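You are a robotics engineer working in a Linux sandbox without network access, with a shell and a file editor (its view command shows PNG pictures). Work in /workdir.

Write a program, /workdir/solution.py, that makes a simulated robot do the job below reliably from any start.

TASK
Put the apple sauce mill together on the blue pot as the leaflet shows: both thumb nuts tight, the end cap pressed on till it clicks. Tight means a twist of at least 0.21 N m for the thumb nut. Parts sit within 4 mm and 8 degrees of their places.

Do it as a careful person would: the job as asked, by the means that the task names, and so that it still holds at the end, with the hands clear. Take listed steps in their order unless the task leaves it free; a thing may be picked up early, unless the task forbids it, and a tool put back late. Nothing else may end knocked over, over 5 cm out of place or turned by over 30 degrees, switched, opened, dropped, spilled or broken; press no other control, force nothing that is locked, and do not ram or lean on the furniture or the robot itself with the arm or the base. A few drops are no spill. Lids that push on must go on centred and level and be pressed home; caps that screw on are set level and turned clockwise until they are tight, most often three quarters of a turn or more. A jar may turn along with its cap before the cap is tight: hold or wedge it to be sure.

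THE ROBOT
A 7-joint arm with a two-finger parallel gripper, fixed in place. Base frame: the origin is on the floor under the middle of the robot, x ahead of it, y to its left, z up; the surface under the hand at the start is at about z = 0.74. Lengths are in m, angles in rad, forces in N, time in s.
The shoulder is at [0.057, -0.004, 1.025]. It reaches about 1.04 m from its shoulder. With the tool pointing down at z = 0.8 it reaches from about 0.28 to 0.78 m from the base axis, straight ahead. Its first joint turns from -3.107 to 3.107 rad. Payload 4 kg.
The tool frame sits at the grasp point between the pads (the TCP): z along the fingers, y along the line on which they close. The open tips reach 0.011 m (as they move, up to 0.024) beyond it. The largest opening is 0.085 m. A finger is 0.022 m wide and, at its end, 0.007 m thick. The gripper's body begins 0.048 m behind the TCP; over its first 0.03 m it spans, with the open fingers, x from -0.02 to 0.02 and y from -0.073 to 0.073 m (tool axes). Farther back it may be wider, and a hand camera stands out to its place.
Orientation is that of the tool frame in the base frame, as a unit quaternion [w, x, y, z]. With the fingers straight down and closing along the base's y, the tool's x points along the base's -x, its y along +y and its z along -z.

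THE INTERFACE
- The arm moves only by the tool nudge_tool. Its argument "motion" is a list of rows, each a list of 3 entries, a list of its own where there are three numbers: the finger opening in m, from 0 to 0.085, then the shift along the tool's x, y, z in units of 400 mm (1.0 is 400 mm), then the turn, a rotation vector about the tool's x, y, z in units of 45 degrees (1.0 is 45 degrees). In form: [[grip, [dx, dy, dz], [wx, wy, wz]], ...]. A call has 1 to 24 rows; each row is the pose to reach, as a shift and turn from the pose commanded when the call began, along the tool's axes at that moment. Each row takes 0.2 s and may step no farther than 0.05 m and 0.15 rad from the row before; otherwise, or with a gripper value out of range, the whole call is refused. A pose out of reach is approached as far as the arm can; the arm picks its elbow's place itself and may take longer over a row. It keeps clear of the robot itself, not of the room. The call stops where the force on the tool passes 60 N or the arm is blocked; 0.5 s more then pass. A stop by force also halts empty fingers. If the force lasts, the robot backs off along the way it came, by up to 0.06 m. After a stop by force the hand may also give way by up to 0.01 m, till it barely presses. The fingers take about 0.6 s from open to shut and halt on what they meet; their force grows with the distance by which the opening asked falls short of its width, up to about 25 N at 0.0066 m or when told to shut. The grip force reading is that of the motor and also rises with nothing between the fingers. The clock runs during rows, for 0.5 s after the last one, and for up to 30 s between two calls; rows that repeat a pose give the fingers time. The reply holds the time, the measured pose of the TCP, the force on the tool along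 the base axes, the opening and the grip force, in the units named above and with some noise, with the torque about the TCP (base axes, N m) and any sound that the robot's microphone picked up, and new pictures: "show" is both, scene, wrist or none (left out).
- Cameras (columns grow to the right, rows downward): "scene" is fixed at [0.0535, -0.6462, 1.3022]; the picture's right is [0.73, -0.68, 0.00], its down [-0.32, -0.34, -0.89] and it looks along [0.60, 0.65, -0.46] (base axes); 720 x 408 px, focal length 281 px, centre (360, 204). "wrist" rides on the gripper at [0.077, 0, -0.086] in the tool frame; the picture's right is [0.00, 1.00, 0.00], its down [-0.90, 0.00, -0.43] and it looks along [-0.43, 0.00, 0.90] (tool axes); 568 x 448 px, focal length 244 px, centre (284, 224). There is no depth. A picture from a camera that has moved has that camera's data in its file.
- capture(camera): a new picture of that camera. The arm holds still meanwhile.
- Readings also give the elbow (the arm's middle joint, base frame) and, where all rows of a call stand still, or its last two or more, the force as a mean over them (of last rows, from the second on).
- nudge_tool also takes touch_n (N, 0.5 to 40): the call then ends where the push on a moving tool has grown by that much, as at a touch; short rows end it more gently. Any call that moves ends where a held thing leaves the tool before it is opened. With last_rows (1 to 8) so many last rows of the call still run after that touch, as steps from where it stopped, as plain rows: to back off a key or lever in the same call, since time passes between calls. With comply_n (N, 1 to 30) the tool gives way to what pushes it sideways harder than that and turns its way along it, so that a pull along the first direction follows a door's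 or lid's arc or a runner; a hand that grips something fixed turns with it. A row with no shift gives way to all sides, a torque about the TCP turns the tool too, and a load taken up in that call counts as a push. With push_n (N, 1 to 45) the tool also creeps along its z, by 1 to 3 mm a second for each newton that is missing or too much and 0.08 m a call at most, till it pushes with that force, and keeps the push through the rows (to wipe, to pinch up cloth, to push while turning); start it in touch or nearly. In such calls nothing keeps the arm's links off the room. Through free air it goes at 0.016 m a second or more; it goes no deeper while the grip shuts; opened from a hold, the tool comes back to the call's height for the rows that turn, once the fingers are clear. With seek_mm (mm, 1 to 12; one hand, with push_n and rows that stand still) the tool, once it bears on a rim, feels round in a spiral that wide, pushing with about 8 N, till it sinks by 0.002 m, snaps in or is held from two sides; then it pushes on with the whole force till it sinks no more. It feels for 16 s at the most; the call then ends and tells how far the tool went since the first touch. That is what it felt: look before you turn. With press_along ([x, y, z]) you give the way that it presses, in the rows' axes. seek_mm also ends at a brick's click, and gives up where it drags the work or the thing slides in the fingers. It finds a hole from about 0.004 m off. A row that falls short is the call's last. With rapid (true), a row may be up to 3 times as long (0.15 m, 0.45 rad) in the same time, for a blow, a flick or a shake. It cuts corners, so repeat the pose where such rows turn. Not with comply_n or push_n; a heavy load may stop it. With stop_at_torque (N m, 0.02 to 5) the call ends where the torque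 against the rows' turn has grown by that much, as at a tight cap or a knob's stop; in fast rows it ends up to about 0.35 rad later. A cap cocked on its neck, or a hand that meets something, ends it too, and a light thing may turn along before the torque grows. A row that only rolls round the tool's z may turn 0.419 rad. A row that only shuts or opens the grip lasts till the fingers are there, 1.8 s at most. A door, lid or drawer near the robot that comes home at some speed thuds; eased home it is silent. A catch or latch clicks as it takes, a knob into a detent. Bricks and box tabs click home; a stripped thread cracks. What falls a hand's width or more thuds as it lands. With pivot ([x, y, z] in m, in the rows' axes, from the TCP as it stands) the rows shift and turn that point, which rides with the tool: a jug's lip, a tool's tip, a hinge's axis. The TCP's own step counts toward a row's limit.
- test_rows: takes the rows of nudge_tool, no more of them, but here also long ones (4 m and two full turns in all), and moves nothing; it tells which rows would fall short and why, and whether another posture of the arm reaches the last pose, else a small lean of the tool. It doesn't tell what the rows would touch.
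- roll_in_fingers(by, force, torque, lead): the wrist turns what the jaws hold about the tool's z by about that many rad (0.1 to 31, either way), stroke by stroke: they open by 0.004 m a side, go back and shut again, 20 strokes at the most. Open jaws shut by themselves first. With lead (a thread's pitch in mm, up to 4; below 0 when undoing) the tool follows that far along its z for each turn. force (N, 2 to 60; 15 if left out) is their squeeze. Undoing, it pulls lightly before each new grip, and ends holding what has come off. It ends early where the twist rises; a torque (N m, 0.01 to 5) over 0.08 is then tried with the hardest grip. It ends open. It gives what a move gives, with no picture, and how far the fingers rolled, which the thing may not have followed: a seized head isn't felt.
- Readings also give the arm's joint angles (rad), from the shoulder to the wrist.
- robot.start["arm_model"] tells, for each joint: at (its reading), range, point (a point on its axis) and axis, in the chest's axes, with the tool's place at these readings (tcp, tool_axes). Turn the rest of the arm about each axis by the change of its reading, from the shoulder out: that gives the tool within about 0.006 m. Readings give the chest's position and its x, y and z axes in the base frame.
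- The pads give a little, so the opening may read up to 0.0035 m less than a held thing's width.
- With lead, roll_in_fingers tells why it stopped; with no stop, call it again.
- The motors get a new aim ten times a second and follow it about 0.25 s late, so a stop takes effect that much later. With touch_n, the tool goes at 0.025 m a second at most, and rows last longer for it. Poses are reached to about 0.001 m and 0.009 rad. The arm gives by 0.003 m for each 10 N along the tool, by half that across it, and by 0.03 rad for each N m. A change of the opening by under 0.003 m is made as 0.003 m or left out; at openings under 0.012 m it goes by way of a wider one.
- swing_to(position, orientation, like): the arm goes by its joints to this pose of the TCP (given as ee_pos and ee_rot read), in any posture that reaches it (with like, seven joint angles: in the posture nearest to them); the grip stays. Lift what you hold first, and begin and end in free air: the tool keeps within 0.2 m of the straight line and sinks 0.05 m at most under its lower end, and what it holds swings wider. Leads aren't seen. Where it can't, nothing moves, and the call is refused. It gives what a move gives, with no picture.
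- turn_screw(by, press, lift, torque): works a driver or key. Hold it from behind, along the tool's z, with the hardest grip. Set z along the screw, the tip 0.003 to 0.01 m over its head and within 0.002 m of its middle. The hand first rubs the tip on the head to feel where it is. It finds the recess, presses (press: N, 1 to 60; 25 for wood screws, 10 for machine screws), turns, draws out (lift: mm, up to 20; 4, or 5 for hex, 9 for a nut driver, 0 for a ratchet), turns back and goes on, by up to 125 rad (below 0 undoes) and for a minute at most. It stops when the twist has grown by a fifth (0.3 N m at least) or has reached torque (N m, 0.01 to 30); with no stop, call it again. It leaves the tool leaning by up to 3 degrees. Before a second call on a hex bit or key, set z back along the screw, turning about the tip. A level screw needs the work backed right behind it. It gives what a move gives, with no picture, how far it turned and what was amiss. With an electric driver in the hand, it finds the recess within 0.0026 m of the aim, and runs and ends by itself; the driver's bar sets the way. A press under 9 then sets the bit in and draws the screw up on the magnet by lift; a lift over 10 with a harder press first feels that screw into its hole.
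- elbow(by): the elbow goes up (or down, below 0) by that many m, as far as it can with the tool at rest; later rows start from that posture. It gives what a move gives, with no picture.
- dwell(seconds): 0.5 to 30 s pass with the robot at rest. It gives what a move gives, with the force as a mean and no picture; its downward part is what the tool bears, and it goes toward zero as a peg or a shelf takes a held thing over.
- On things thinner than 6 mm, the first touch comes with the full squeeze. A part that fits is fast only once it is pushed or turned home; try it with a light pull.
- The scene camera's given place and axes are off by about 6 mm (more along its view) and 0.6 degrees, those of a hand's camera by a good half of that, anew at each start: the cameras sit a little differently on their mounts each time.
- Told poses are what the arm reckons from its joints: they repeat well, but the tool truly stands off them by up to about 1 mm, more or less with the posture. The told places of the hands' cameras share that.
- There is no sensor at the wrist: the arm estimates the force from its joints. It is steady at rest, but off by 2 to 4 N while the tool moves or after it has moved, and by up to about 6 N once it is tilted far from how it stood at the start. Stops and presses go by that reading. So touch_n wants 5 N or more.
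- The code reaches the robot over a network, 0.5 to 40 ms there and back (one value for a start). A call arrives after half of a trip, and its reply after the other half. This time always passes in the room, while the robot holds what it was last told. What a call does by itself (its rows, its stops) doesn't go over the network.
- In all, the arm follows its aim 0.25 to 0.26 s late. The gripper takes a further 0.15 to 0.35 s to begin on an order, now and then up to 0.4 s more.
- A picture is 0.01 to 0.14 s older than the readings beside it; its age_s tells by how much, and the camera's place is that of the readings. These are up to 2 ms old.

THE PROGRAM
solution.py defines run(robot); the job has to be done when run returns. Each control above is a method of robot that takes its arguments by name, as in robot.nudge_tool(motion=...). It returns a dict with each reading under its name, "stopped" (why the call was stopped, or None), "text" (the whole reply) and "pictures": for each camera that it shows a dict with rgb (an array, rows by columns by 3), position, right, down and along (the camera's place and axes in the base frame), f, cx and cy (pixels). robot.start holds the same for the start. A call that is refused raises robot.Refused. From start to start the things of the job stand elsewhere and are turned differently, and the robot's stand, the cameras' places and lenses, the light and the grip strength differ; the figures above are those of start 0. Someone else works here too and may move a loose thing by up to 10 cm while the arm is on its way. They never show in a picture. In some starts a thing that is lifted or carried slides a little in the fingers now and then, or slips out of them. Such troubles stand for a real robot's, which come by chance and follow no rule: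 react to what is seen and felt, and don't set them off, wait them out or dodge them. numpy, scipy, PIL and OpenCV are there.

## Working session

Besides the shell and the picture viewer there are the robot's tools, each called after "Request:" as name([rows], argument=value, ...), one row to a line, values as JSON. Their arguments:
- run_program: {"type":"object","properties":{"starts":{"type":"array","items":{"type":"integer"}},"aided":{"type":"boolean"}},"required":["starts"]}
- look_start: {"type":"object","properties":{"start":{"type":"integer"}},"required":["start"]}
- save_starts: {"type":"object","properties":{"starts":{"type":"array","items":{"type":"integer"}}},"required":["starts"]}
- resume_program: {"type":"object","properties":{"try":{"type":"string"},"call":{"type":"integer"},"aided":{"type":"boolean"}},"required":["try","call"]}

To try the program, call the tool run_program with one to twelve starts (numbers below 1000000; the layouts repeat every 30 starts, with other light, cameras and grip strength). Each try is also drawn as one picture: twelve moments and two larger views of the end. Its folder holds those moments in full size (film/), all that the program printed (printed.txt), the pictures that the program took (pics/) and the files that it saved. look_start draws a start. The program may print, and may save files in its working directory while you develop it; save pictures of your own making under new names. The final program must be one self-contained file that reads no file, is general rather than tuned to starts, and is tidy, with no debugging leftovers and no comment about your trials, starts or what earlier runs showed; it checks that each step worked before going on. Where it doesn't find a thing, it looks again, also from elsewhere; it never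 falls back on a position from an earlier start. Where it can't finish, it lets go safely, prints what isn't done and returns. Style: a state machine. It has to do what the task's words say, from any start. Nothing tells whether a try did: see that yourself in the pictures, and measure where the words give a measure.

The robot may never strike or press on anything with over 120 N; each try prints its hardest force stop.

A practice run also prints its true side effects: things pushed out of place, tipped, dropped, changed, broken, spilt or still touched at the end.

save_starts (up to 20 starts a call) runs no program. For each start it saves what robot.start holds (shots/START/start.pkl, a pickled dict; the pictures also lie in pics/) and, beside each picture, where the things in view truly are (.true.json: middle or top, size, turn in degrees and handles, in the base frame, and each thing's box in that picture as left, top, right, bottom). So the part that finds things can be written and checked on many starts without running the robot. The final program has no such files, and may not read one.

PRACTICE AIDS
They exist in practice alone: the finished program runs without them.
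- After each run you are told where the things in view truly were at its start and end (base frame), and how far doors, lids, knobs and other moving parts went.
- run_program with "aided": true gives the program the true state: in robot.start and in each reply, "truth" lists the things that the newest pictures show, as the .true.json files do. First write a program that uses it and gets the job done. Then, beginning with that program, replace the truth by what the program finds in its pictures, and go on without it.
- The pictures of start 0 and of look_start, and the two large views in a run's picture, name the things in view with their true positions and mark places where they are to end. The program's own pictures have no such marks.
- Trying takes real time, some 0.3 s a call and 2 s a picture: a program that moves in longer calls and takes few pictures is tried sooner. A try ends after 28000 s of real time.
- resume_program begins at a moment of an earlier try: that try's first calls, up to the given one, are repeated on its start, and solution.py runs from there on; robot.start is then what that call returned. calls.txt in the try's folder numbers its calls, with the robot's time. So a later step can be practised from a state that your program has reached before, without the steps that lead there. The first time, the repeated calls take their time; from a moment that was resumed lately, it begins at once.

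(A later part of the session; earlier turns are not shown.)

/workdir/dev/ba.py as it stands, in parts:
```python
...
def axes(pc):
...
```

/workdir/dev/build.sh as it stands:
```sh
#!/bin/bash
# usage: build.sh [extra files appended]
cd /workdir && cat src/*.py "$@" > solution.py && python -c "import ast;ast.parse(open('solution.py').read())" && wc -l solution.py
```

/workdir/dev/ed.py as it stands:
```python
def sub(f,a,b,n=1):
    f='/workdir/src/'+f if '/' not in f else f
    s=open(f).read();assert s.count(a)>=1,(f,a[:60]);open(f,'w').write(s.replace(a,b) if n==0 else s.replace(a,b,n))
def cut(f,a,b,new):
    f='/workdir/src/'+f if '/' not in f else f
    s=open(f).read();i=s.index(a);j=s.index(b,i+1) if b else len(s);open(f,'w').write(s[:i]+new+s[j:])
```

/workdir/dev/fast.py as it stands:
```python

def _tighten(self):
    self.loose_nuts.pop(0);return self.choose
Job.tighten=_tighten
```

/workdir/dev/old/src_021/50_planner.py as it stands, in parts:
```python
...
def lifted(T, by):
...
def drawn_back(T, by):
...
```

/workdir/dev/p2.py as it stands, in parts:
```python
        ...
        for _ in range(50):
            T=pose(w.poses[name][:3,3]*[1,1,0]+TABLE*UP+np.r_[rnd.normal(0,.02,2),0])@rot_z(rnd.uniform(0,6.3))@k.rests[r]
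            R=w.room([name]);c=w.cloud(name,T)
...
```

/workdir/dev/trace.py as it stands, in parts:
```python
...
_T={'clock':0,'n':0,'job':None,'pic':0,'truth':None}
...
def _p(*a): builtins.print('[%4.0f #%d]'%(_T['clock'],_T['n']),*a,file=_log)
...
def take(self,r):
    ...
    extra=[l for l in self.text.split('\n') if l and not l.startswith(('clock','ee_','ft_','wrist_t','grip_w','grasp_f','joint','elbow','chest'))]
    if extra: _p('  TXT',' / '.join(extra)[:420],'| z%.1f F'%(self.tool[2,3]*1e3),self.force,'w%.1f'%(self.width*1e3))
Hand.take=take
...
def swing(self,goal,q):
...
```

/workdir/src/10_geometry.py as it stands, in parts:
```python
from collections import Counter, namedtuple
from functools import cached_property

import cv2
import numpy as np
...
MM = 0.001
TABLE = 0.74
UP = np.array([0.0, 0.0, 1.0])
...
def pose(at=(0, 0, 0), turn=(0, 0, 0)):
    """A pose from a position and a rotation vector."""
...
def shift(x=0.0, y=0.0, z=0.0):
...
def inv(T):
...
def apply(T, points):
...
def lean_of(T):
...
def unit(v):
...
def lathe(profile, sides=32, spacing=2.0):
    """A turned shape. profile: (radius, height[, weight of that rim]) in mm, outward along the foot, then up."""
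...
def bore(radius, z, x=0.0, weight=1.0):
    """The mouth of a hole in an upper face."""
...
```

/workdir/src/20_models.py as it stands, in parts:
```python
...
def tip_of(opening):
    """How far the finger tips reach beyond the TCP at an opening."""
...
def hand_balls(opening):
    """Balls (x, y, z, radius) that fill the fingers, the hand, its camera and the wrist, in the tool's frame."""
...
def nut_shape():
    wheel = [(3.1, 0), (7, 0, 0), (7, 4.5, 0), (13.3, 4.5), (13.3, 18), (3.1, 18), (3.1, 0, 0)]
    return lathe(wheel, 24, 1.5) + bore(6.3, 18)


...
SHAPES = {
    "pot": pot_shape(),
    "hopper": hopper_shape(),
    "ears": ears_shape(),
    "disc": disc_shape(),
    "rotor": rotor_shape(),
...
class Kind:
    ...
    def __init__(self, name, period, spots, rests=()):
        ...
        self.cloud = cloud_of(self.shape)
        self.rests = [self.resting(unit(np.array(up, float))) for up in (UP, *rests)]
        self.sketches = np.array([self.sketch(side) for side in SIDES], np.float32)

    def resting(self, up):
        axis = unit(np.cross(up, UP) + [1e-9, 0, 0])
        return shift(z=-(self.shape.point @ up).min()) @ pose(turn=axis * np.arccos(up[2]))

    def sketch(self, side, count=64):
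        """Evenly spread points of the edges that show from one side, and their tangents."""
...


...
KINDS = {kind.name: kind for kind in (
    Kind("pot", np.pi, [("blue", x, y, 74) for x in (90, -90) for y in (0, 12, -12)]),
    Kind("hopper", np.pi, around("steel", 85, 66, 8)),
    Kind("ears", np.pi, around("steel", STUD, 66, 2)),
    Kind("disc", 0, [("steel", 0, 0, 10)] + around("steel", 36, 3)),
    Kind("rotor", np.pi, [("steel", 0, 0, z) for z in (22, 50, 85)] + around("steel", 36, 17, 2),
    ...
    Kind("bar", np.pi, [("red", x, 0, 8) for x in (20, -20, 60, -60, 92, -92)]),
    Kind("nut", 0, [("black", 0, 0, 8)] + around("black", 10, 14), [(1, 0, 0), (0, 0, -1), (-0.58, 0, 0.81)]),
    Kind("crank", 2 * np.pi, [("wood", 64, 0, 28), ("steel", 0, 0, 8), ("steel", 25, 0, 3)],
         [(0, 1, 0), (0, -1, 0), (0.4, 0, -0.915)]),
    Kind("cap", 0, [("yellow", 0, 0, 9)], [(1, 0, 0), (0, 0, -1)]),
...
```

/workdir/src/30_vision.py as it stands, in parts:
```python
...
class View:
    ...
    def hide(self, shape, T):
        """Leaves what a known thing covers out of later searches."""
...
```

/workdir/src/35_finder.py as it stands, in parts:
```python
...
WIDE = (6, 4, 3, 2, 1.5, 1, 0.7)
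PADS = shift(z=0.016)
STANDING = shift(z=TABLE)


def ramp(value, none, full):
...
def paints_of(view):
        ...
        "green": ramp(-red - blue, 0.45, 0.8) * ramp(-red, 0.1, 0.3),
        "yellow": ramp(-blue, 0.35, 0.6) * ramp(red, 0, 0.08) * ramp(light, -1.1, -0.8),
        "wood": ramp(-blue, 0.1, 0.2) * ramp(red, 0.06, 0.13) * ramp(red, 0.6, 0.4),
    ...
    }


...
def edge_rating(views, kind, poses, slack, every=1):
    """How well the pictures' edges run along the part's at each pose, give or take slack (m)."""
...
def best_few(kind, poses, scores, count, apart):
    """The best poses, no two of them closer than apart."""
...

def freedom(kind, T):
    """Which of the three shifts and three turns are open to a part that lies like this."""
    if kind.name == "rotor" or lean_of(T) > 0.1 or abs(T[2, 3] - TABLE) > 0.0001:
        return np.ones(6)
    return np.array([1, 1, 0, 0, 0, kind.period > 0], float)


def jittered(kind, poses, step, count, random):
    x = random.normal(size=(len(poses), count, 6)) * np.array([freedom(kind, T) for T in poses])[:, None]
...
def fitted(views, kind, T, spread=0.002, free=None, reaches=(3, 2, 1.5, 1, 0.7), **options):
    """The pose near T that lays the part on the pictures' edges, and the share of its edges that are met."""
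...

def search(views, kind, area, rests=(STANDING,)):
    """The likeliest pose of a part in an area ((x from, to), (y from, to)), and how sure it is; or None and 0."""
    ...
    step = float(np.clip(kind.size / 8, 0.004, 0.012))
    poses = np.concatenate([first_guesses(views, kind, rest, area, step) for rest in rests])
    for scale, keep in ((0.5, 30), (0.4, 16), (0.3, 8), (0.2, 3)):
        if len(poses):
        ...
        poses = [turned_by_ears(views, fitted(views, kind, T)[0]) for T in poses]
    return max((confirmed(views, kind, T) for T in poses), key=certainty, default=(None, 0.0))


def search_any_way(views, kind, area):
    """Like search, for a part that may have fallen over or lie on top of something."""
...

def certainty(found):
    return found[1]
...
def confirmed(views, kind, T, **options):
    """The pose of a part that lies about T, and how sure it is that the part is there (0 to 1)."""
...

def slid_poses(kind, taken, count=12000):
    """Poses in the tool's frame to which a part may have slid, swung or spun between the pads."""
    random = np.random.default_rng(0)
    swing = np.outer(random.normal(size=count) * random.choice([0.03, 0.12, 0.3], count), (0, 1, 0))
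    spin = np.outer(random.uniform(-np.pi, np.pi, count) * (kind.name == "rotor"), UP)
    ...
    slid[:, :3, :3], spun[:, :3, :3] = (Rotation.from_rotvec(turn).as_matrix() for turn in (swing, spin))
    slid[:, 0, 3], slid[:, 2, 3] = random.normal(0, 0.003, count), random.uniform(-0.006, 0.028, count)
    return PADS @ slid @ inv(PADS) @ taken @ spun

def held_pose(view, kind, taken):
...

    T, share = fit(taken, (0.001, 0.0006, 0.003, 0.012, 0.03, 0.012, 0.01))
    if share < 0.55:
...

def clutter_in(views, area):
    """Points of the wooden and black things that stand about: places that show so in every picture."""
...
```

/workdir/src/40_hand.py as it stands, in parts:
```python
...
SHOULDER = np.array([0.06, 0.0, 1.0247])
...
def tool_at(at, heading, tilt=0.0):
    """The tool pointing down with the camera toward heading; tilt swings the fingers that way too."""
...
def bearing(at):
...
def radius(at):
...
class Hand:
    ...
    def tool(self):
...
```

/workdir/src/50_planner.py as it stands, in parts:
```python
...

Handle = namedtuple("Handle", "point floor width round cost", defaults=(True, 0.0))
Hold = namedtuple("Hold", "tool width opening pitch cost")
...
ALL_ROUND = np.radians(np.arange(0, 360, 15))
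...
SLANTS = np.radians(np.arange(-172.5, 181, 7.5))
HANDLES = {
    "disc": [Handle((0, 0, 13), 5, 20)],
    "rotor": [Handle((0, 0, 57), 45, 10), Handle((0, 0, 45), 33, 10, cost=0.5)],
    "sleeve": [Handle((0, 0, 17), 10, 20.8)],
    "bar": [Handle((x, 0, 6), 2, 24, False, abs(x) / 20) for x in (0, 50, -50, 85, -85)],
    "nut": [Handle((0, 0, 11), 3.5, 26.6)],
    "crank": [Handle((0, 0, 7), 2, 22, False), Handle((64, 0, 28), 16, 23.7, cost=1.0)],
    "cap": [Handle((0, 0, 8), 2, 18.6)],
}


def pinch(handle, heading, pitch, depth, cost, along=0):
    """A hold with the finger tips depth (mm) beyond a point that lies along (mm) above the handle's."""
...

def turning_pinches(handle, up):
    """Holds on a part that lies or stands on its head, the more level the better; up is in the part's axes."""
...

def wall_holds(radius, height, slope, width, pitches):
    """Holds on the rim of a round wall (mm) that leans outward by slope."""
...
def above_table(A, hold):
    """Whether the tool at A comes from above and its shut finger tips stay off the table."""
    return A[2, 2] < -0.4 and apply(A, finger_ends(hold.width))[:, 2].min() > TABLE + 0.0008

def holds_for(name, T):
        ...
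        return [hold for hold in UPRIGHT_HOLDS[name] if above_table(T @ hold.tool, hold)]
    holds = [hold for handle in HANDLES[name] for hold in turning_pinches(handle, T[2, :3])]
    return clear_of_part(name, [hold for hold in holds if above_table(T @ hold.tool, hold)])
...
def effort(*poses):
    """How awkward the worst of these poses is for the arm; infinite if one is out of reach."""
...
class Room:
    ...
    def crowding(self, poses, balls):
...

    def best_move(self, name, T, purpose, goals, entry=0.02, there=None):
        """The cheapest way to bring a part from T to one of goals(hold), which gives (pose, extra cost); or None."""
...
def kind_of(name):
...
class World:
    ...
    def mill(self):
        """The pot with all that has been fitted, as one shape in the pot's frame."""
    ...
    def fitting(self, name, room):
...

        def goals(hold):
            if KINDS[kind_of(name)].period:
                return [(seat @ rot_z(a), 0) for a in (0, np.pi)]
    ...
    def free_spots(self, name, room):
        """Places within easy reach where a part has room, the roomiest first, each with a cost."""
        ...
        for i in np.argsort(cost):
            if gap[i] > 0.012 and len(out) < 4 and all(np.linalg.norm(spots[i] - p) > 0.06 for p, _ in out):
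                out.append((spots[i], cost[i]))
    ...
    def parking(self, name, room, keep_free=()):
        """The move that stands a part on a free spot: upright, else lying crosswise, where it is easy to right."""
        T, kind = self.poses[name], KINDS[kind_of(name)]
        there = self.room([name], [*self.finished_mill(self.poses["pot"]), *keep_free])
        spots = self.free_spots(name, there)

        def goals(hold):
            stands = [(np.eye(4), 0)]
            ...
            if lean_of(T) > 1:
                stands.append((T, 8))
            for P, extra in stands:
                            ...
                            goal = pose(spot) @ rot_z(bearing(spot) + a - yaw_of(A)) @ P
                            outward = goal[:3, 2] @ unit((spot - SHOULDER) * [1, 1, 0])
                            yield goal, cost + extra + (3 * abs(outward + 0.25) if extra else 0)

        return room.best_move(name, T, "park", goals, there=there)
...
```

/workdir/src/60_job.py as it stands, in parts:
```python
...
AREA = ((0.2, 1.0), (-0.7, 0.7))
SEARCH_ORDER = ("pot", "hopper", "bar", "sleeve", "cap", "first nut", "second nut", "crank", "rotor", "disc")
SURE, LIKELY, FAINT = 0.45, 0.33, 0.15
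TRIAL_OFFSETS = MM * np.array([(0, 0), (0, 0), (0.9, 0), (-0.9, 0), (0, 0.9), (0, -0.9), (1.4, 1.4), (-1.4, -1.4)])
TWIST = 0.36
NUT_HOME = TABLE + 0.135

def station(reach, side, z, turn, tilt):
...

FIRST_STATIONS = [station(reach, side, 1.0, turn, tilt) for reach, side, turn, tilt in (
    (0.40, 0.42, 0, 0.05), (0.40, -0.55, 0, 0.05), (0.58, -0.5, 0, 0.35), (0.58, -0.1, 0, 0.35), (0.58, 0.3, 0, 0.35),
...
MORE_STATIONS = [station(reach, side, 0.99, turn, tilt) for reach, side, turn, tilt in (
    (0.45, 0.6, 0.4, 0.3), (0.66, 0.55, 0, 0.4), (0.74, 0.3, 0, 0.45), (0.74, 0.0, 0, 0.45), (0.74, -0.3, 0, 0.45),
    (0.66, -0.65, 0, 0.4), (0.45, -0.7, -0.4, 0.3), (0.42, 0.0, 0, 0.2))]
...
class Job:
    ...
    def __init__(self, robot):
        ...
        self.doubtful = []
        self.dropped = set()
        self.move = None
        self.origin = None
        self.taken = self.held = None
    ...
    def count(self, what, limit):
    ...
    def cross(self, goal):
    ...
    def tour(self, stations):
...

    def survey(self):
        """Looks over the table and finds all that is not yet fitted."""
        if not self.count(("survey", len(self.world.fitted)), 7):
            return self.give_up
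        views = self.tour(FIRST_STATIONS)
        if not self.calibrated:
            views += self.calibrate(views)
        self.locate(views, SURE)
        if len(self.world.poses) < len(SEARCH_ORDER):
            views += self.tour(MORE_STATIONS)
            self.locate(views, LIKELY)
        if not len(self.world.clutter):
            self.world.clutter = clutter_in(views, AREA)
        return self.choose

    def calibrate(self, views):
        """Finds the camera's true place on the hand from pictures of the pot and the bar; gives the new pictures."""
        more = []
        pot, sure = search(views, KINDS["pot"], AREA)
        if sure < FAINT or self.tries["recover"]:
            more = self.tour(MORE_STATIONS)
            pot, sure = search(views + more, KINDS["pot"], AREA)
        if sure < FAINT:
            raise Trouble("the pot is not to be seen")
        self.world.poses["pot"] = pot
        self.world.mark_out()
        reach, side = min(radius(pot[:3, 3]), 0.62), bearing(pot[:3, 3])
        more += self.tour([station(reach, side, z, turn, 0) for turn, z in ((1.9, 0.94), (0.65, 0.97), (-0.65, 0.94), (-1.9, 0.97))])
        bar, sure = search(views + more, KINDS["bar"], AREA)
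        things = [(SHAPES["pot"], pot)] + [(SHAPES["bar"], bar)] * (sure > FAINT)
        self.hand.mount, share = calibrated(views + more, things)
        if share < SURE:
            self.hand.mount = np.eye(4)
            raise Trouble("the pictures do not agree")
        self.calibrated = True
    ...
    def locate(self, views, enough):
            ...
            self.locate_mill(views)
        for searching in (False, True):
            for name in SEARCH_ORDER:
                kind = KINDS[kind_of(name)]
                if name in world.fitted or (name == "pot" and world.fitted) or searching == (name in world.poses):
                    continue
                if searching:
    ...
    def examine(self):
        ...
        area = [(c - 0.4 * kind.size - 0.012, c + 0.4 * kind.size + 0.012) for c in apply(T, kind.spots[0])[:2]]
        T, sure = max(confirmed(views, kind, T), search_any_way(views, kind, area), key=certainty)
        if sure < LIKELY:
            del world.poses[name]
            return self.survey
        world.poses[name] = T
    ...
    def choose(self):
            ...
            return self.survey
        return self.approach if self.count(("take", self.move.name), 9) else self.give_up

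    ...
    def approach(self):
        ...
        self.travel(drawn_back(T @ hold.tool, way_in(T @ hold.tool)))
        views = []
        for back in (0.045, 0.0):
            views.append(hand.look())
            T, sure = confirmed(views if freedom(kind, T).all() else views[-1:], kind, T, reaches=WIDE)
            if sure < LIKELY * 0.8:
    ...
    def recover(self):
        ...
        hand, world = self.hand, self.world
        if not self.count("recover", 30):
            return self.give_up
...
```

View /workdir/pics/a.png

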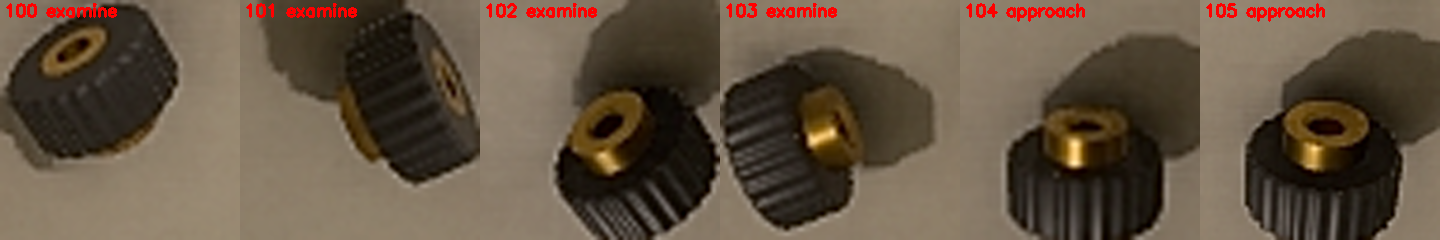

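```bash
cd /workdir && cp -r src dev/old/src_023 && cat > /tmp/e.py <<'EOF'
exec(open('/workdir/dev/ed.py').read())
f='20_models.py'
sub(f,'wheel = [(3.1, 0), (7, 0, 0), (7, 4.5, 0), (13.3, 4.5), (13.3, 18), (3.1, 18), (3.1, 0, 0)]','wheel = [(3.3, 0), (7.5, 0, 0.7), (7.5, 4.9, 0.5), (13.3, 4.9), (13.3, 17.8), (3.2, 17.8), (3.2, 0, 0)]')
sub(f,'bore(6.3, 18)','bore(6.3, 17.8)')
sub(f,'(-0.58, 0, 0.81)','(-0.65, 0, 0.76)')
sub(f,'[(0, 1, 0), (0, -1, 0), (0.4, 0, -0.915)]','[(0.013, 1, 0), (0.013, -1, 0), (0.407, 0, -0.913)]')
sub(f,'self.rests = [self.resting(unit(np.array(up, float))) for up in (UP, *rests)]','self.rests = [self.resting(unit(np.array(up, float))) for up in (UP, *rests)]')
sub(f,'return shift(z=-(self.shape.point @ up).min()) @ pose(turn=axis * np.arccos(up[2]))','return shift(z=TABLE - (self.shape.point @ up).min()) @ pose(turn=axis * np.arccos(up[2]))')
sub(f,'    def resting(self, up):\n','    def resting(self, up):\n        """The pose in which the part lies on the table with that side up."""\n')
sub(f,'''    def sketch(self''','''    def at_rest(self, T):
        """Whether a pose is exactly one of those on the table; the rotor's are not known well enough for that."""
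        return self.name != "rotor" and any(np.allclose(T[2], rest[2], atol=1e-6) for rest in self.rests)

    def sketch(self''')
f='35_finder.py'
sub(f,'ramp(light, -1.1, -0.8)','ramp(image[..., 1], -1.2, -0.9)')
cut(f,'def freedom','def jittered','''def freedom(kind, T):
    """Which of the three shifts and three turns are open to a part that lies like this."""
    return np.array([1, 1, 0, 0, 0, kind.period > 0 or abs(T[2, 2]) < 0.99] if kind.at_rest(T) else [1] * 6, float)


''')
sub(f,'STANDING = shift(z=TABLE)\n','')
sub(f,'def search(views, kind, area, rests=(STANDING,)):','def search(views, kind, area, rests=None, **options):')
sub(f,'for rest in rests])\n    for scale','for rest in rests or kind.rests[:1]])\n    for scale')
sub(f,'return max((confirmed(views, kind, T) for T in poses)','return max((confirmed(views, kind, T, **options) for T in poses)')
cut(f,'def search_any_way','def certainty','''def search_any_way(views, kind, area, *known):
    """Like search, for a part that may have fallen over, lean on something or lie on top of it."""
    def merit(found):
        T, sure = found
        return 0.0 if T is None else sure - 0.07 * (not kind.at_rest(T)) - 0.02 * (lean_of(T) > 0.1)

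    groups = [[rest] for rest in kind.rests] + [[lifted(rest, 0.011) for rest in kind.rests]]
    return max([search(views, kind, area, rests) for rests in groups] + list(known), key=merit)


def search_on(views, kind, middle, heights, cover):
    """Like search, for a part that lies any way in or on something whose triangles are cover."""
    area = [(c - 0.11, c + 0.11) for c in middle[:2]]
    found = [search(views, kind, area, [lifted(rest, height) for rest in kind.rests], cover=cover) for height in heights]
    return max(found, key=certainty)


''')
cut(f,'    T, share = fit(taken, (0.001','def clutter_in','''    def oddness(T):
        """Parts slide downward far more readily than any other way, and seldom swing."""
        slide = (T @ inv(taken) @ PADS - PADS)[:3, 3]
        aside = slide - min(slide @ tool[2, :3], 0) * tool[2, :3]
        return 15 * np.linalg.norm(aside) + 0.35 * np.linalg.norm(T[:3, 2] - taken[:3, 2])

    found = [fit(taken, (0.0007, 0.0006, 0.003, 0.012, 0.03, 0.012, 0.01))]
    if found[0][1] < 0.55:
        poses = slid_poses(kind, taken, -tool[2, :3])
        guesses = best_few(kind, poses, edge_rating([view], kind, tool @ poses, 0.0015), 6, 0.003)
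        found += [fit(guess, (0.001, 0.0006, 0.003, 0.012, 0.05, 0.012, 0.05)) for guess in guesses]
    return max(found, key=lambda f: f[1] - oddness(f[0]) + 0.05 * (f is found[0]))


''')
sub(f,'def slid_poses(kind, taken, count=12000):','def slid_poses(kind, taken, down, count=12000):')
sub(f,'random.choice([0.03, 0.12, 0.3], count)','random.choice([0.02, 0.06, 0.2], count)')
sub(f,'    slid[:, 0, 3], slid[:, 2, 3] = random.normal(0, 0.003, count), random.uniform(-0.006, 0.028, count)\n','    slid[:, :3, 3] = (np.outer(random.uniform(-0.003, 0.035, count), down) + random.normal(0, 0.002, (count, 3))) * (1, 0, 1)\n')
f='50_planner.py'
sub(f,'Handle = namedtuple("Handle", "point floor width round cost", defaults=(True, 0.0))','Handle = namedtuple("Handle", "point floor top width round cost", defaults=(True, 0.0))')
cut(f,'HANDLES = {','def pinch','''HANDLES = {
    "disc": [Handle((0, 0, 13), 5, 20, 20)],
    "rotor": [Handle((0, 0, 57), 45, 73, 10), Handle((0, 0, 45), 33, 73, 10, cost=0.5)],
    "sleeve": [Handle((0, 0, 17), 10, 30, 20.8)],
    "bar": [Handle((x, 0, 6), 2, 10, 24, False, abs(x) / 20) for x in (0, 50, -50, 85, -85)],
    "nut": [Handle((0, 0, 11), 3.5, 17, 26.6)],
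    "crank": [Handle((0, 0, 7), 2, 12, 22, False), Handle((64, 0, 28), 16, 37, 23.7, cost=3.0)],
    "cap": [Handle((0, 0, 8), 2, 13, 18.6)],
}


''')
cut(f,'def turning_pinches','def wall_holds','''def purchase(handle, hold):
    """How much (mm) of the line that the pads press on lies well inside them."""
    x, y, z = handle.point
    heights = np.arange(2 * z - handle.top, handle.top, 0.5)
    line = apply(inv(hold.tool), MM * np.c_[np.tile((x, y), (len(heights), 1)), heights])
    inside = np.minimum(tip_of(hold.width) - line[:, 2], 0.0135 - np.abs(line[:, 0]))
    return 0.5 * ramp(inside, 0.0015, 0.006).sum()


def turning_pinches(handle, up):
    """Holds on a part that lies or stands on its head, the more level the better; up is in the part's axes."""
    out = []
    headings = ALL_ROUND[::1 if up[2] > -0.9 else 2] + np.arctan2(up[1], up[0]) if handle.round else (0, np.pi)
    for heading in headings:
        for pitch in SLANTS:
            _, across, fingers = up @ tool_at((0, 0, 0), heading, pitch)[:3, :3]
            if abs(across) < 0.55 and fingers < -0.4:
                out += [pinch(handle, heading, pitch, depth, 1 + fingers + 2 * abs(across), along)
                        for depth in (8, 6, 4, 2, 0) for along in (-3, 0, 3)]
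    rated = [(hold, purchase(handle, hold)) for hold in out]
    return [hold._replace(cost=hold.cost + 3 * ramp(length, 11, 2)) for hold, length in rated if length > 2.5]


''')
f='60_job.py'
cut(f,'    def survey(self):','    def calibrate','''    def survey(self):
        """Looks over the table and finds all that is not yet fitted."""
        world = self.world
        if not self.count(("survey", len(world.fitted)), 14):
            return self.give_up
        views = self.tour(FIRST_STATIONS)
        if not self.calibrated:
            views += self.calibrate(views)
        self.locate(views, SURE)
        if "pot" in world.poses and self.dropped - set(world.poses):
            self.look_into_mill(self.dropped - set(world.poses))
        if len(world.poses) < len(SEARCH_ORDER):
            views += self.tour(MORE_STATIONS)
            self.locate(views, LIKELY)
        if len(world.poses) < len(SEARCH_ORDER):
            self.mirages.clear()
        if not len(world.clutter):
            world.clutter = clutter_in(views, AREA)
        return self.choose

    def look_into_mill(self, names):
        """Searches in and on the mill for parts that were dropped."""
        world = self.world
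        pot = world.poses["pot"]
        views = self.tour(stations_over(pot[:3, 3], 0.97))
        for view in views:
            for name in set(world.fitted) & {"first nut", "second nut"}:
                view.hide(SHAPES["nut"], world.poses[name])
        for name in names:
            T, sure = search_on(views, KINDS[kind_of(name)], pot[:3, 3], LEDGES, apply(pot, world.mill().triangles))
            if sure > LIKELY:
                world.poses[name] = T

''')
cut(f,'        reach, side = min(radius(pot','        bar, sure','''        more += self.tour(stations_over(pot[:3, 3], 0.94))
''')
sub(f,'''FIRST_STATIONS = [''','''def stations_over(at, z):
    reach, side = min(radius(at), 0.62), bearing(at)
    return [station(reach, side, z + up, turn, 0) for turn, up in ((1.9, 0), (0.65, 0.03), (-0.65, 0), (-1.9, 0.03))]


FIRST_STATIONS = [''')
sub(f,'TWIST = 0.36\n','LEDGES = (0.035, 0.065, 0.085, 0.105, 0.13)\nMIRAGE = lathe([(0, -25), (35, -25), (35, 25), (0, 25)], 12, 10)\nTWIST = 0.36\n')
sub(f,'        self.dropped = set()\n','        self.dropped = set()\n        self.mirages = []\n')
sub(f,'''        for searching in (False, True):
            for name''','''        for searching in (False, True):
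            for view in views:
                for at in self.mirages * searching:
                    view.hide(MIRAGE, pose(at))
            for name''')
sub(f,'''        T, sure = max(confirmed(views, kind, T), search_any_way(views, kind, area), key=certainty)
        if sure < LIKELY:
            del world.poses[name]
''','''        T, sure = search_any_way(views, kind, area, confirmed(views, kind, T))
        if sure < LIKELY:
            del world.poses[name]
            self.mirages.append(middle)
''')
sub(f,'self.count(("take", self.move.name), 9)','self.count(("take", self.move.name), 16)')
sub(f,'''        views = []
        for back in (0.045, 0.0):''','''        views = []
        cover = apply(world.poses["pot"], world.mill().triangles) if name != "pot" else None
        for back in (0.045, 0.0):''')
sub(f,'views[-1:], kind, T, reaches=WIDE)','views[-1:], kind, T, reaches=WIDE, cover=cover)')
sub(f,'self.count("recover", 30)','self.count("recover", 40)')
EOF
python /tmp/e.py; grep -n "k.rests\[r\]" dev/p2.py; sed -i 's/\*\[1,1,0\]+TABLE\*UP+np.r_\[rnd.normal/*[1,1,0]+np.r_[rnd.normal/' dev/p2.py; export OMP_NUM_THREADS=1; (python dev/p2.py '[7,4]' > /tmp/a.txt & python dev/f3.py '[4,5,13,25,9]' any > /tmp/b.txt; wait); cat /tmp/a.txt /tmp/b.txt
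```

```text
13:            T=pose(w.poses[name][:3,3]*[1,1,0]+TABLE*UP+np.r_[rnd.normal(0,.02,2),0])@rot_z(rnd.uniform(0,6.3))@k.rests[r]
load 2.2 {'pot': 136, 'hopper': 124, 'disc': 312, 'rotor': 624, 'sleeve': 312, 'bar': 124, 'nut': 312, 'crank': 336, 'cap': 312}
7 rotor 2 p p60 l0 c1.7; f p0 l0 c0.0 5s
7 sleeve 1 p p105 l90 c13.3; p p60 l0 c1.5; f p0 l0 c0.0 3s
7 first nut 1 p p60 l0 c4.0; f p0 l0 c0.3 3s
7 first nut 2 p p150 l90 c8.6; p p-98 l90 c9.6; p p60 l0 c3.1; f p0 l0 c0.3 7s
7 first nut 3 f p-32 l0 c1.2 0s
7 crank 1 p p90 l90 c12.9; p p-112 l90 c12.9; p p-112 l90 c12.9; p p-112 l90 c12.9; p p-112 l90 c12.9 7s
7 crank 3 p p-158 l156 c10.2; p p-120 l57 c9.1; f p-8 l0 c0.7 9s
7 cap 1 p p53 l90 c13.9; p p-98 l90 c10.2; p p-90 l90 c10.0; p p-90 l90 c10.0; p p-90 l90 c10.0 6s
7 cap 2 p p-172 l180 c11.2; p p180 l180 c10.4; p p180 l180 c10.4; p p180 l180 c10.4; p p180 l180 c10.4 10s
4 rotor 2 p p82 l105 c10.9; p p-60 l0 c2.5; f p0 l0 c0.4 9s
4 sleeve 1 p p60 l0 c1.8; f p0 l0 c0.2 2s
4 first nut 1 p p-38 l0 c4.1; f p0 l0 c0.4 3s
4 first nut 2 p p-150 l180 c13.2; p p150 l90 c8.5; p p-98 l90 c9.7; p p60 l0 c3.0; f p0 l0 c0.3 8s
4 first nut 3 STUCK r0.87 0s
4 crank 1 p p60 l0 c6.1; f p-8 l0 c0.7 1s
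4 crank 3 p p-120 l57 c9.5; f p-8 l0 c0.7 5s
4 cap 1 p p-90 l90 c10.0; p p-90 l90 c10.0; p p-90 l90 c10.0; p p-90 l90 c10.0; p p-90 l90 c10.0 6s
4 cap 2 p p180 l180 c10.5; p p180 l180 c10.4; p p180 l180 c10.4; p p180 l180 c10.4; p p180 l180 c10.4 10s
4 rotor 0.55 e2.0 lean 38 z3.2 (was 38)
5 rotor 0.53 e0.2 lean 1 z4.1 (was 1)
13 crank 0.42 e1.5 lean 0 z0.0; rotor 0.47 e0.5 lean 0 z0.2 (was 0)
25 rotor 0.52 e1.0 lean 0 z15.2 (was 100)
9 rotor 0.44 e1.4 lean 105 z0.6 (was 104)
```

```bash
cd /workdir && cat > /tmp/e.py <<'EOF'
exec(open('/workdir/dev/ed.py').read())
f='50_planner.py'
sub(f,'"cap": [Handle((0, 0, 8), 2, 13, 18.6)]','"cap": [Handle((0, 0, 8), 2, 15, 18.6)]')
sub(f,'return 0.5 * ramp(inside, 0.0015, 0.006).sum()','return 0.5 * ramp(inside, 0.001, 0.005).sum()')
cut(f,'def turning_pinches','def wall_holds','''def deepest(kind, handle, axes, along, up):
    """How deep (mm) fingers with these axes can pinch a part that lies with that side up."""
    side, across, fingers = np.abs(up @ axes)
    height = (handle.point + along * UP) @ up - (kind.shape.point @ up).min() / MM
    return (height - 11 * side - (handle.width / 2 + 7) * across) / fingers - fingers


def turning_pinches(kind, handle, up):
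    """Holds on a part that lies with that side up; some leave room to set it down a quarter turn round."""
    out = []
    headings = ALL_ROUND[::1 if up[2] > -0.9 else 2] + np.arctan2(up[1], up[0]) if handle.round else (0, np.pi)
    for heading, pitch in product(headings, SLANTS):
        axes = tool_at((0, 0, 0), heading, pitch)[:3, :3]
        side, across, fingers = up @ axes
        if abs(across) > 0.55 or fingers > -0.4:
            continue
        turned = unit(np.cross(axes[:, 1], up))
        turned *= -np.sign(turned @ axes[:, 2])
        for along in (-3, 0, 3, 6):
            depths = {min(8, deepest(kind, handle, axes, along, up))}
            if abs(side) > 0.4:
                depths.add(min(*depths, deepest(kind, handle, axes, along, turned)))
            out += [pinch(handle, heading, pitch, depth, 1 + fingers + 2 * abs(across), along) for depth in depths]
    rated = [(hold, purchase(handle, hold)) for hold in out]
    return [hold._replace(cost=hold.cost + 3 * ramp(length, 10, 1)) for hold, length in rated if length > 1]


''')
sub(f,'turning_pinches(handle, T[2, :3])','turning_pinches(KINDS[name], handle, T[2, :3])')
sub(f,'.min() > TABLE + 0.0008','.min() > TABLE')
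sub('10_geometry.py','from functools import cached_property\n','from functools import cached_property\nfrom itertools import product\n')
EOF
python /tmp/e.py; export OMP_NUM_THREADS=1; (python dev/p2.py '[7,0]' > /tmp/a.txt & python dev/p2.py '[4,10]' 1 > /tmp/b.txt; wait); cat /tmp/a.txt /tmp/b.txt
```

```text
load 1.5 {'pot': 136, 'hopper': 124, 'disc': 312, 'rotor': 624, 'sleeve': 312, 'bar': 124, 'nut': 312, 'crank': 336, 'cap': 312}
7 rotor 2 p p60 l0 c1.7; f p0 l0 c0.0 3s
7 sleeve 1 p p105 l90 c11.6; p p60 l0 c1.4; f p0 l0 c0.0 4s
7 first nut 1 p p60 l0 c2.8; f p0 l0 c0.3 2s
7 first nut 2 p p150 l90 c7.9; p p60 l0 c3.9; f p0 l0 c0.3 6s
7 first nut 3 f p-32 l0 c1.2 0s
7 crank 1 p p90 l90 c13.0; p p-53 l0 c7.3; f p-8 l0 c0.7 2s
7 crank 3 p p-158 l156 c9.8; p p120 l57 c8.6; f p-8 l0 c0.7 3s
7 cap 1 p p-30 l0 c4.3; f p0 l0 c0.5 2s
7 cap 2 p p-128 l90 c7.4; p p53 l0 c4.2; f p0 l0 c0.4 6s
0 rotor 2 p p60 l0 c1.9; f p0 l0 c0.3 4s
0 sleeve 1 p p-105 l90 c9.9; p p-90 l90 c9.7; p p-90 l90 c9.7; p p-90 l90 c9.7; p p-90 l90 c9.7 7s
0 first nut 1 p p82 l90 c9.8; p p60 l0 c1.5; f p16 l0 c0.4 6s
0 first nut 2 p p150 l90 c7.9; p p60 l0 c1.8; f p16 l0 c0.4 6s
0 first nut 3 f p16 l0 c0.8 0s
0 crank 1 p p98 l90 c14.1; p p-53 l0 c7.1; f p0 l0 c0.3 2s
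0 crank 3 p p165 l156 c10.3; p p-158 l156 c9.4; p p-158 l156 c9.4; p p-158 l156 c9.4; p p-158 l156 c9.4 6s
0 cap 1 p p-30 l0 c4.1; f p0 l0 c0.4 2s
0 cap 2 p p-128 l90 c7.3; p p53 l0 c4.1; f p0 l0 c0.4 4s
load 1.6 {'pot': 136, 'hopper': 124, 'disc': 312, 'rotor': 624, 'sleeve': 312, 'bar': 124, 'nut': 312, 'crank': 336, 'cap': 312}
4 rotor 2 p p98 l105 c10.1; p p-60 l0 c2.5; f p0 l0 c0.4 4s
4 sleeve 1 p p60 l0 c3.6; f p0 l0 c0.2 1s
4 first nut 1 p p120 l90 c10.7; p p-98 l90 c9.7; p p60 l0 c1.8; f p0 l0 c0.3 6s
4 first nut 2 p p150 l90 c8.9; p p60 l0 c1.7; f p0 l0 c0.3 7s
4 first nut 3 f p-45 l0 c2.4 0s
4 crank 1 p p60 l0 c4.5; f p-8 l0 c0.7 1s
4 crank 3 p p120 l57 c8.9; f p-8 l0 c0.7 2s
4 cap 1 p p60 l0 c5.4; f p0 l0 c0.4 3s
4 cap 2 p p150 l90 c7.7; p p53 l0 c4.2; f p0 l0 c0.5 10s
10 rotor 2 p p-53 l0 c2.3; f p-8 l0 c0.3 2s
10 sleeve 1 p p82 l90 c10.1; p p60 l0 c2.2; f p-8 l0 c0.2 4s
10 first nut 1 p p60 l0 c2.5; f p-8 l0 c0.3 2s
10 first nut 2 p p-135 l90 c8.0; p p60 l0 c2.4; f p-8 l0 c0.3 8s
10 first nut 3 f p16 l0 c0.7 0s
10 crank 1 p p-45 l0 c4.4; f p-8 l0 c0.8 1s
10 crank 3 p p-120 l57 c8.5; f p-8 l0 c0.7 2s
10 cap 1 p p-30 l0 c3.9; f p-8 l0 c0.6 3s
10 cap 2 p p150 l90 c7.8; p p-30 l0 c4.4; f p-8 l0 c0.6 12s
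```

```bash
cd /workdir && cat > /tmp/e.py <<'EOF'
exec(open('/workdir/dev/ed.py').read())
f='50_planner.py'
sub(f,'''    def best_move(''','''    def righting_cost(self, kind, T):
        """How hard it would be to take a part that lies at T slantwise from its top end, so as to right it."""
        at = apply(T, kind.middle) * [1, 1, 0] + (TABLE + 0.03) * UP
        side = np.arctan2(T[1, 2], T[0, 2]) if T[2, 2] > -0.99 else bearing(at) + np.pi / 2
        options = [tool_at(at, side + turn, tilt) for turn, tilt in ((0, -0.85), (np.pi, 0.85))]
        return min(effort(A, drawn_back(A, 0.15)) + self.crowding([A, drawn_back(A, 0.06)], hand_balls(0.045)) for A in options)

    def best_move(''')
sub(f,'''                            outward = goal[:3, 2] @ unit((spot - SHOULDER) * [1, 1, 0])
                            yield goal, cost + extra + (3 * abs(outward + 0.25) if extra else 0)
''','''                            yield goal, cost + extra + (still_to_do(goal, spot) if lean_of(goal) > 1.1 else 0)
''')
sub(f,'''        def goals(hold):
            stands =''','''        righting = {}

        def still_to_do(goal, spot):
            key = (*spot, *np.round(3 * goal[:3, 2]))
            if key not in righting:
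                righting[key] = min(there.righting_cost(kind, goal), 6)
            return righting[key]

        def goals(hold):
            stands =''')
sub(f,'''spots = self.free_spots(name, there)

''','''spots = self.free_spots(name, there)
''')
sub(f,'len(out) < 4 and','len(out) < 5 and')
sub(f,'upright, else lying crosswise, where it is easy to right','upright, else so that it will be easy to right')
EOF
python /tmp/e.py; export OMP_NUM_THREADS=1; (python dev/p2.py '[7,0,12]' > /tmp/a.txt & python dev/p2.py '[4,9,21]' 1 > /tmp/b.txt; wait); cat /tmp/a.txt /tmp/b.txt | cut -c1-150
```

```text
load 1.7 {'pot': 136, 'hopper': 124, 'disc': 312, 'rotor': 624, 'sleeve': 312, 'bar': 124, 'nut': 312, 'crank': 336, 'cap': 312}
7 rotor 2 p p60 l0 c1.7; f p0 l0 c0.0 3s
7 sleeve 1 p p105 l90 c11.2; p p60 l0 c1.3; f p0 l0 c0.0 3s
7 first nut 1 p p60 l0 c2.8; f p0 l0 c0.2 2s
7 first nut 2 p p150 l90 c7.5; p p60 l0 c1.5; f p0 l0 c0.2 6s
7 first nut 3 f p-32 l0 c1.2 0s
7 crank 1 p p90 l90 c12.7; p p60 l0 c4.6; f p-8 l0 c0.7 3s
7 crank 3 p p-158 l156 c10.0; p p120 l57 c7.6; f p-8 l0 c0.7 4s
7 cap 1 p p-30 l0 c4.3; f p0 l0 c0.5 2s
7 cap 2 p p-128 l90 c7.1; p p53 l0 c4.0; f p0 l0 c0.4 6s
0 rotor 2 p p60 l0 c1.9; f p0 l0 c0.3 4s
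0 sleeve 1 p p-98 l90 c9.5; p p-45 l0 c1.5; f p0 l0 c0.1 3s
0 first nut 1 p p82 l90 c9.2; p p60 l0 c1.4; f p16 l0 c0.4 4s
0 first nut 2 p p150 l90 c7.4; p p60 l0 c1.4; f p16 l0 c0.4 7s
0 first nut 3 f p16 l0 c0.8 0s
0 crank 1 p p98 l90 c13.9; p p60 l0 c4.5; f p0 l0 c0.7 2s
0 crank 3 p p165 l156 c10.5; p p120 l57 c6.7; f p0 l0 c0.4 2s
0 cap 1 p p-30 l0 c4.1; f p0 l0 c0.4 2s
0 cap 2 p p-128 l90 c7.0; p p53 l0 c3.9; f p0 l0 c0.4 6s
12 rotor 2 p p-105 l105 c9.3; p p-60 l0 c1.6; f p0 l0 c0.3 5s
12 sleeve 1 p p60 l0 c1.4; f p0 l0 c0.1 4s
12 first nut 1 p p105 l90 c10.1; p p60 l0 c1.6; f p0 l0 c0.2 4s
12 first nut 2 STUCK r0.78 0s
12 first nut 3 STUCK r0.75 0s
12 crank 1 p p-45 l0 c4.8; f p-8 l0 c0.8 4s
12 crank 3 p p120 l57 c8.3; f p-8 l0 c0.7 3s
12 cap 1 p p60 l0 c5.3; f p0 l0 c0.4 3s
12 cap 2 p p-128 l90 c7.0; p p53 l0 c4.0; f p0 l0 c0.4 8s
load 1.7 {'pot': 136, 'hopper': 124, 'disc': 312, 'rotor': 624, 'sleeve': 312, 'bar': 124, 'nut': 312, 'crank': 336, 'cap': 312}
4 rotor 2 p p98 l105 c9.6; p p-60 l0 c2.5; f p0 l0 c0.4 4s
4 sleeve 1 p p60 l0 c3.6; f p0 l0 c0.2 1s
4 first nut 1 p p120 l90 c10.3; p p60 l0 c1.6; f p0 l0 c0.2 5s
4 first nut 2 p p150 l90 c8.5; p p60 l0 c1.6; f p0 l0 c0.2 5s
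4 first nut 3 f p-45 l0 c2.4 0s
4 crank 1 p p60 l0 c4.5; f p-8 l0 c0.7 1s
4 crank 3 p p120 l57 c6.8; f p-8 l0 c0.7 2s
4 cap 1 p p60 l0 c5.4; f p0 l0 c0.4 3s
4 cap 2 p p150 l90 c7.3; p p53 l0 c4.0; f p0 l0 c0.5 13s
9 rotor 2 p p-135 l105 c11.0; p p-60 l0 c2.7; f p-8 l0 c0.4 8s
9 sleeve 1 p p53 l0 c1.3; f p0 l0 c0.1 2s
9 first nut 1 p p60 l0 c2.2; f p0 l0 c0.3 2s
9 first nut 2 p p150 l90 c7.6; p p53 l0 c1.6; f p0 l0 c0.2 8s
9 first nut 3 f p32 l0 c1.7 0s
9 crank 1 p p60 l0 c5.6; f p-8 l0 c0.8 5s
9 crank 3 p p-112 l57 c8.0; f p-8 l0 c0.8 3s
9 cap 1 p p-45 l0 c5.4; f p0 l0 c0.5 2s
9 cap 2 p p-128 l90 c7.1; p p53 l0 c4.0; f p0 l0 c0.4 10s
21 rotor 2 p p60 l0 c2.5; f p0 l0 c0.3 4s
21 sleeve 1 p p105 l90 c9.8; p p60 l0 c1.4; f p0 l0 c0.1 7s
21 first nut 1 p p90 l90 c9.4; p p60 l0 c1.6; f p16 l0 c0.4 4s
21 first nut 2 p p180 l180 c9.5; p p180 l180 c9.5; p p180 l180 c9.5; p p180 l180 c9.5; p p180 l180 c9.5 13s
21 first nut 3 f p32 l0 c1.1 0s
21 crank 1 p p60 l0 c4.5; f p0 l0 c0.5 2s
21 crank 3 p p120 l57 c6.6; f p0 l0 c0.4 2s
21 cap 1 p p-30 l0 c4.3; f p0 l0 c0.4 2s
21 cap 2 p p142 l90 c7.8; p p-30 l0 c4.5; f p0 l0 c0.4 6s
```

```bash
cd /workdir && cat > /tmp/e.py <<'EOF'
exec(open('/workdir/dev/ed.py').read())
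sub('50_planner.py','stands.append((T, 8))','stands.append((T, 14 if name in self.parked else 8))')
sub('/workdir/dev/trace.py',"    if extra: _p(","    if 'left the tool' in self.text and _T['job']: _p('  DROP',_T['job'].move.name,self.tool[:3,3]*1e3,'from pot %.0f'%(np.linalg.norm((self.tool-_T['job'].world.poses['pot'])[:2,3])*1e3))\n    if extra: _p(")
EOF
python /tmp/e.py
dev/build.sh dev/trace.py dev/fast.py
```

```text
2016 solution.py
```

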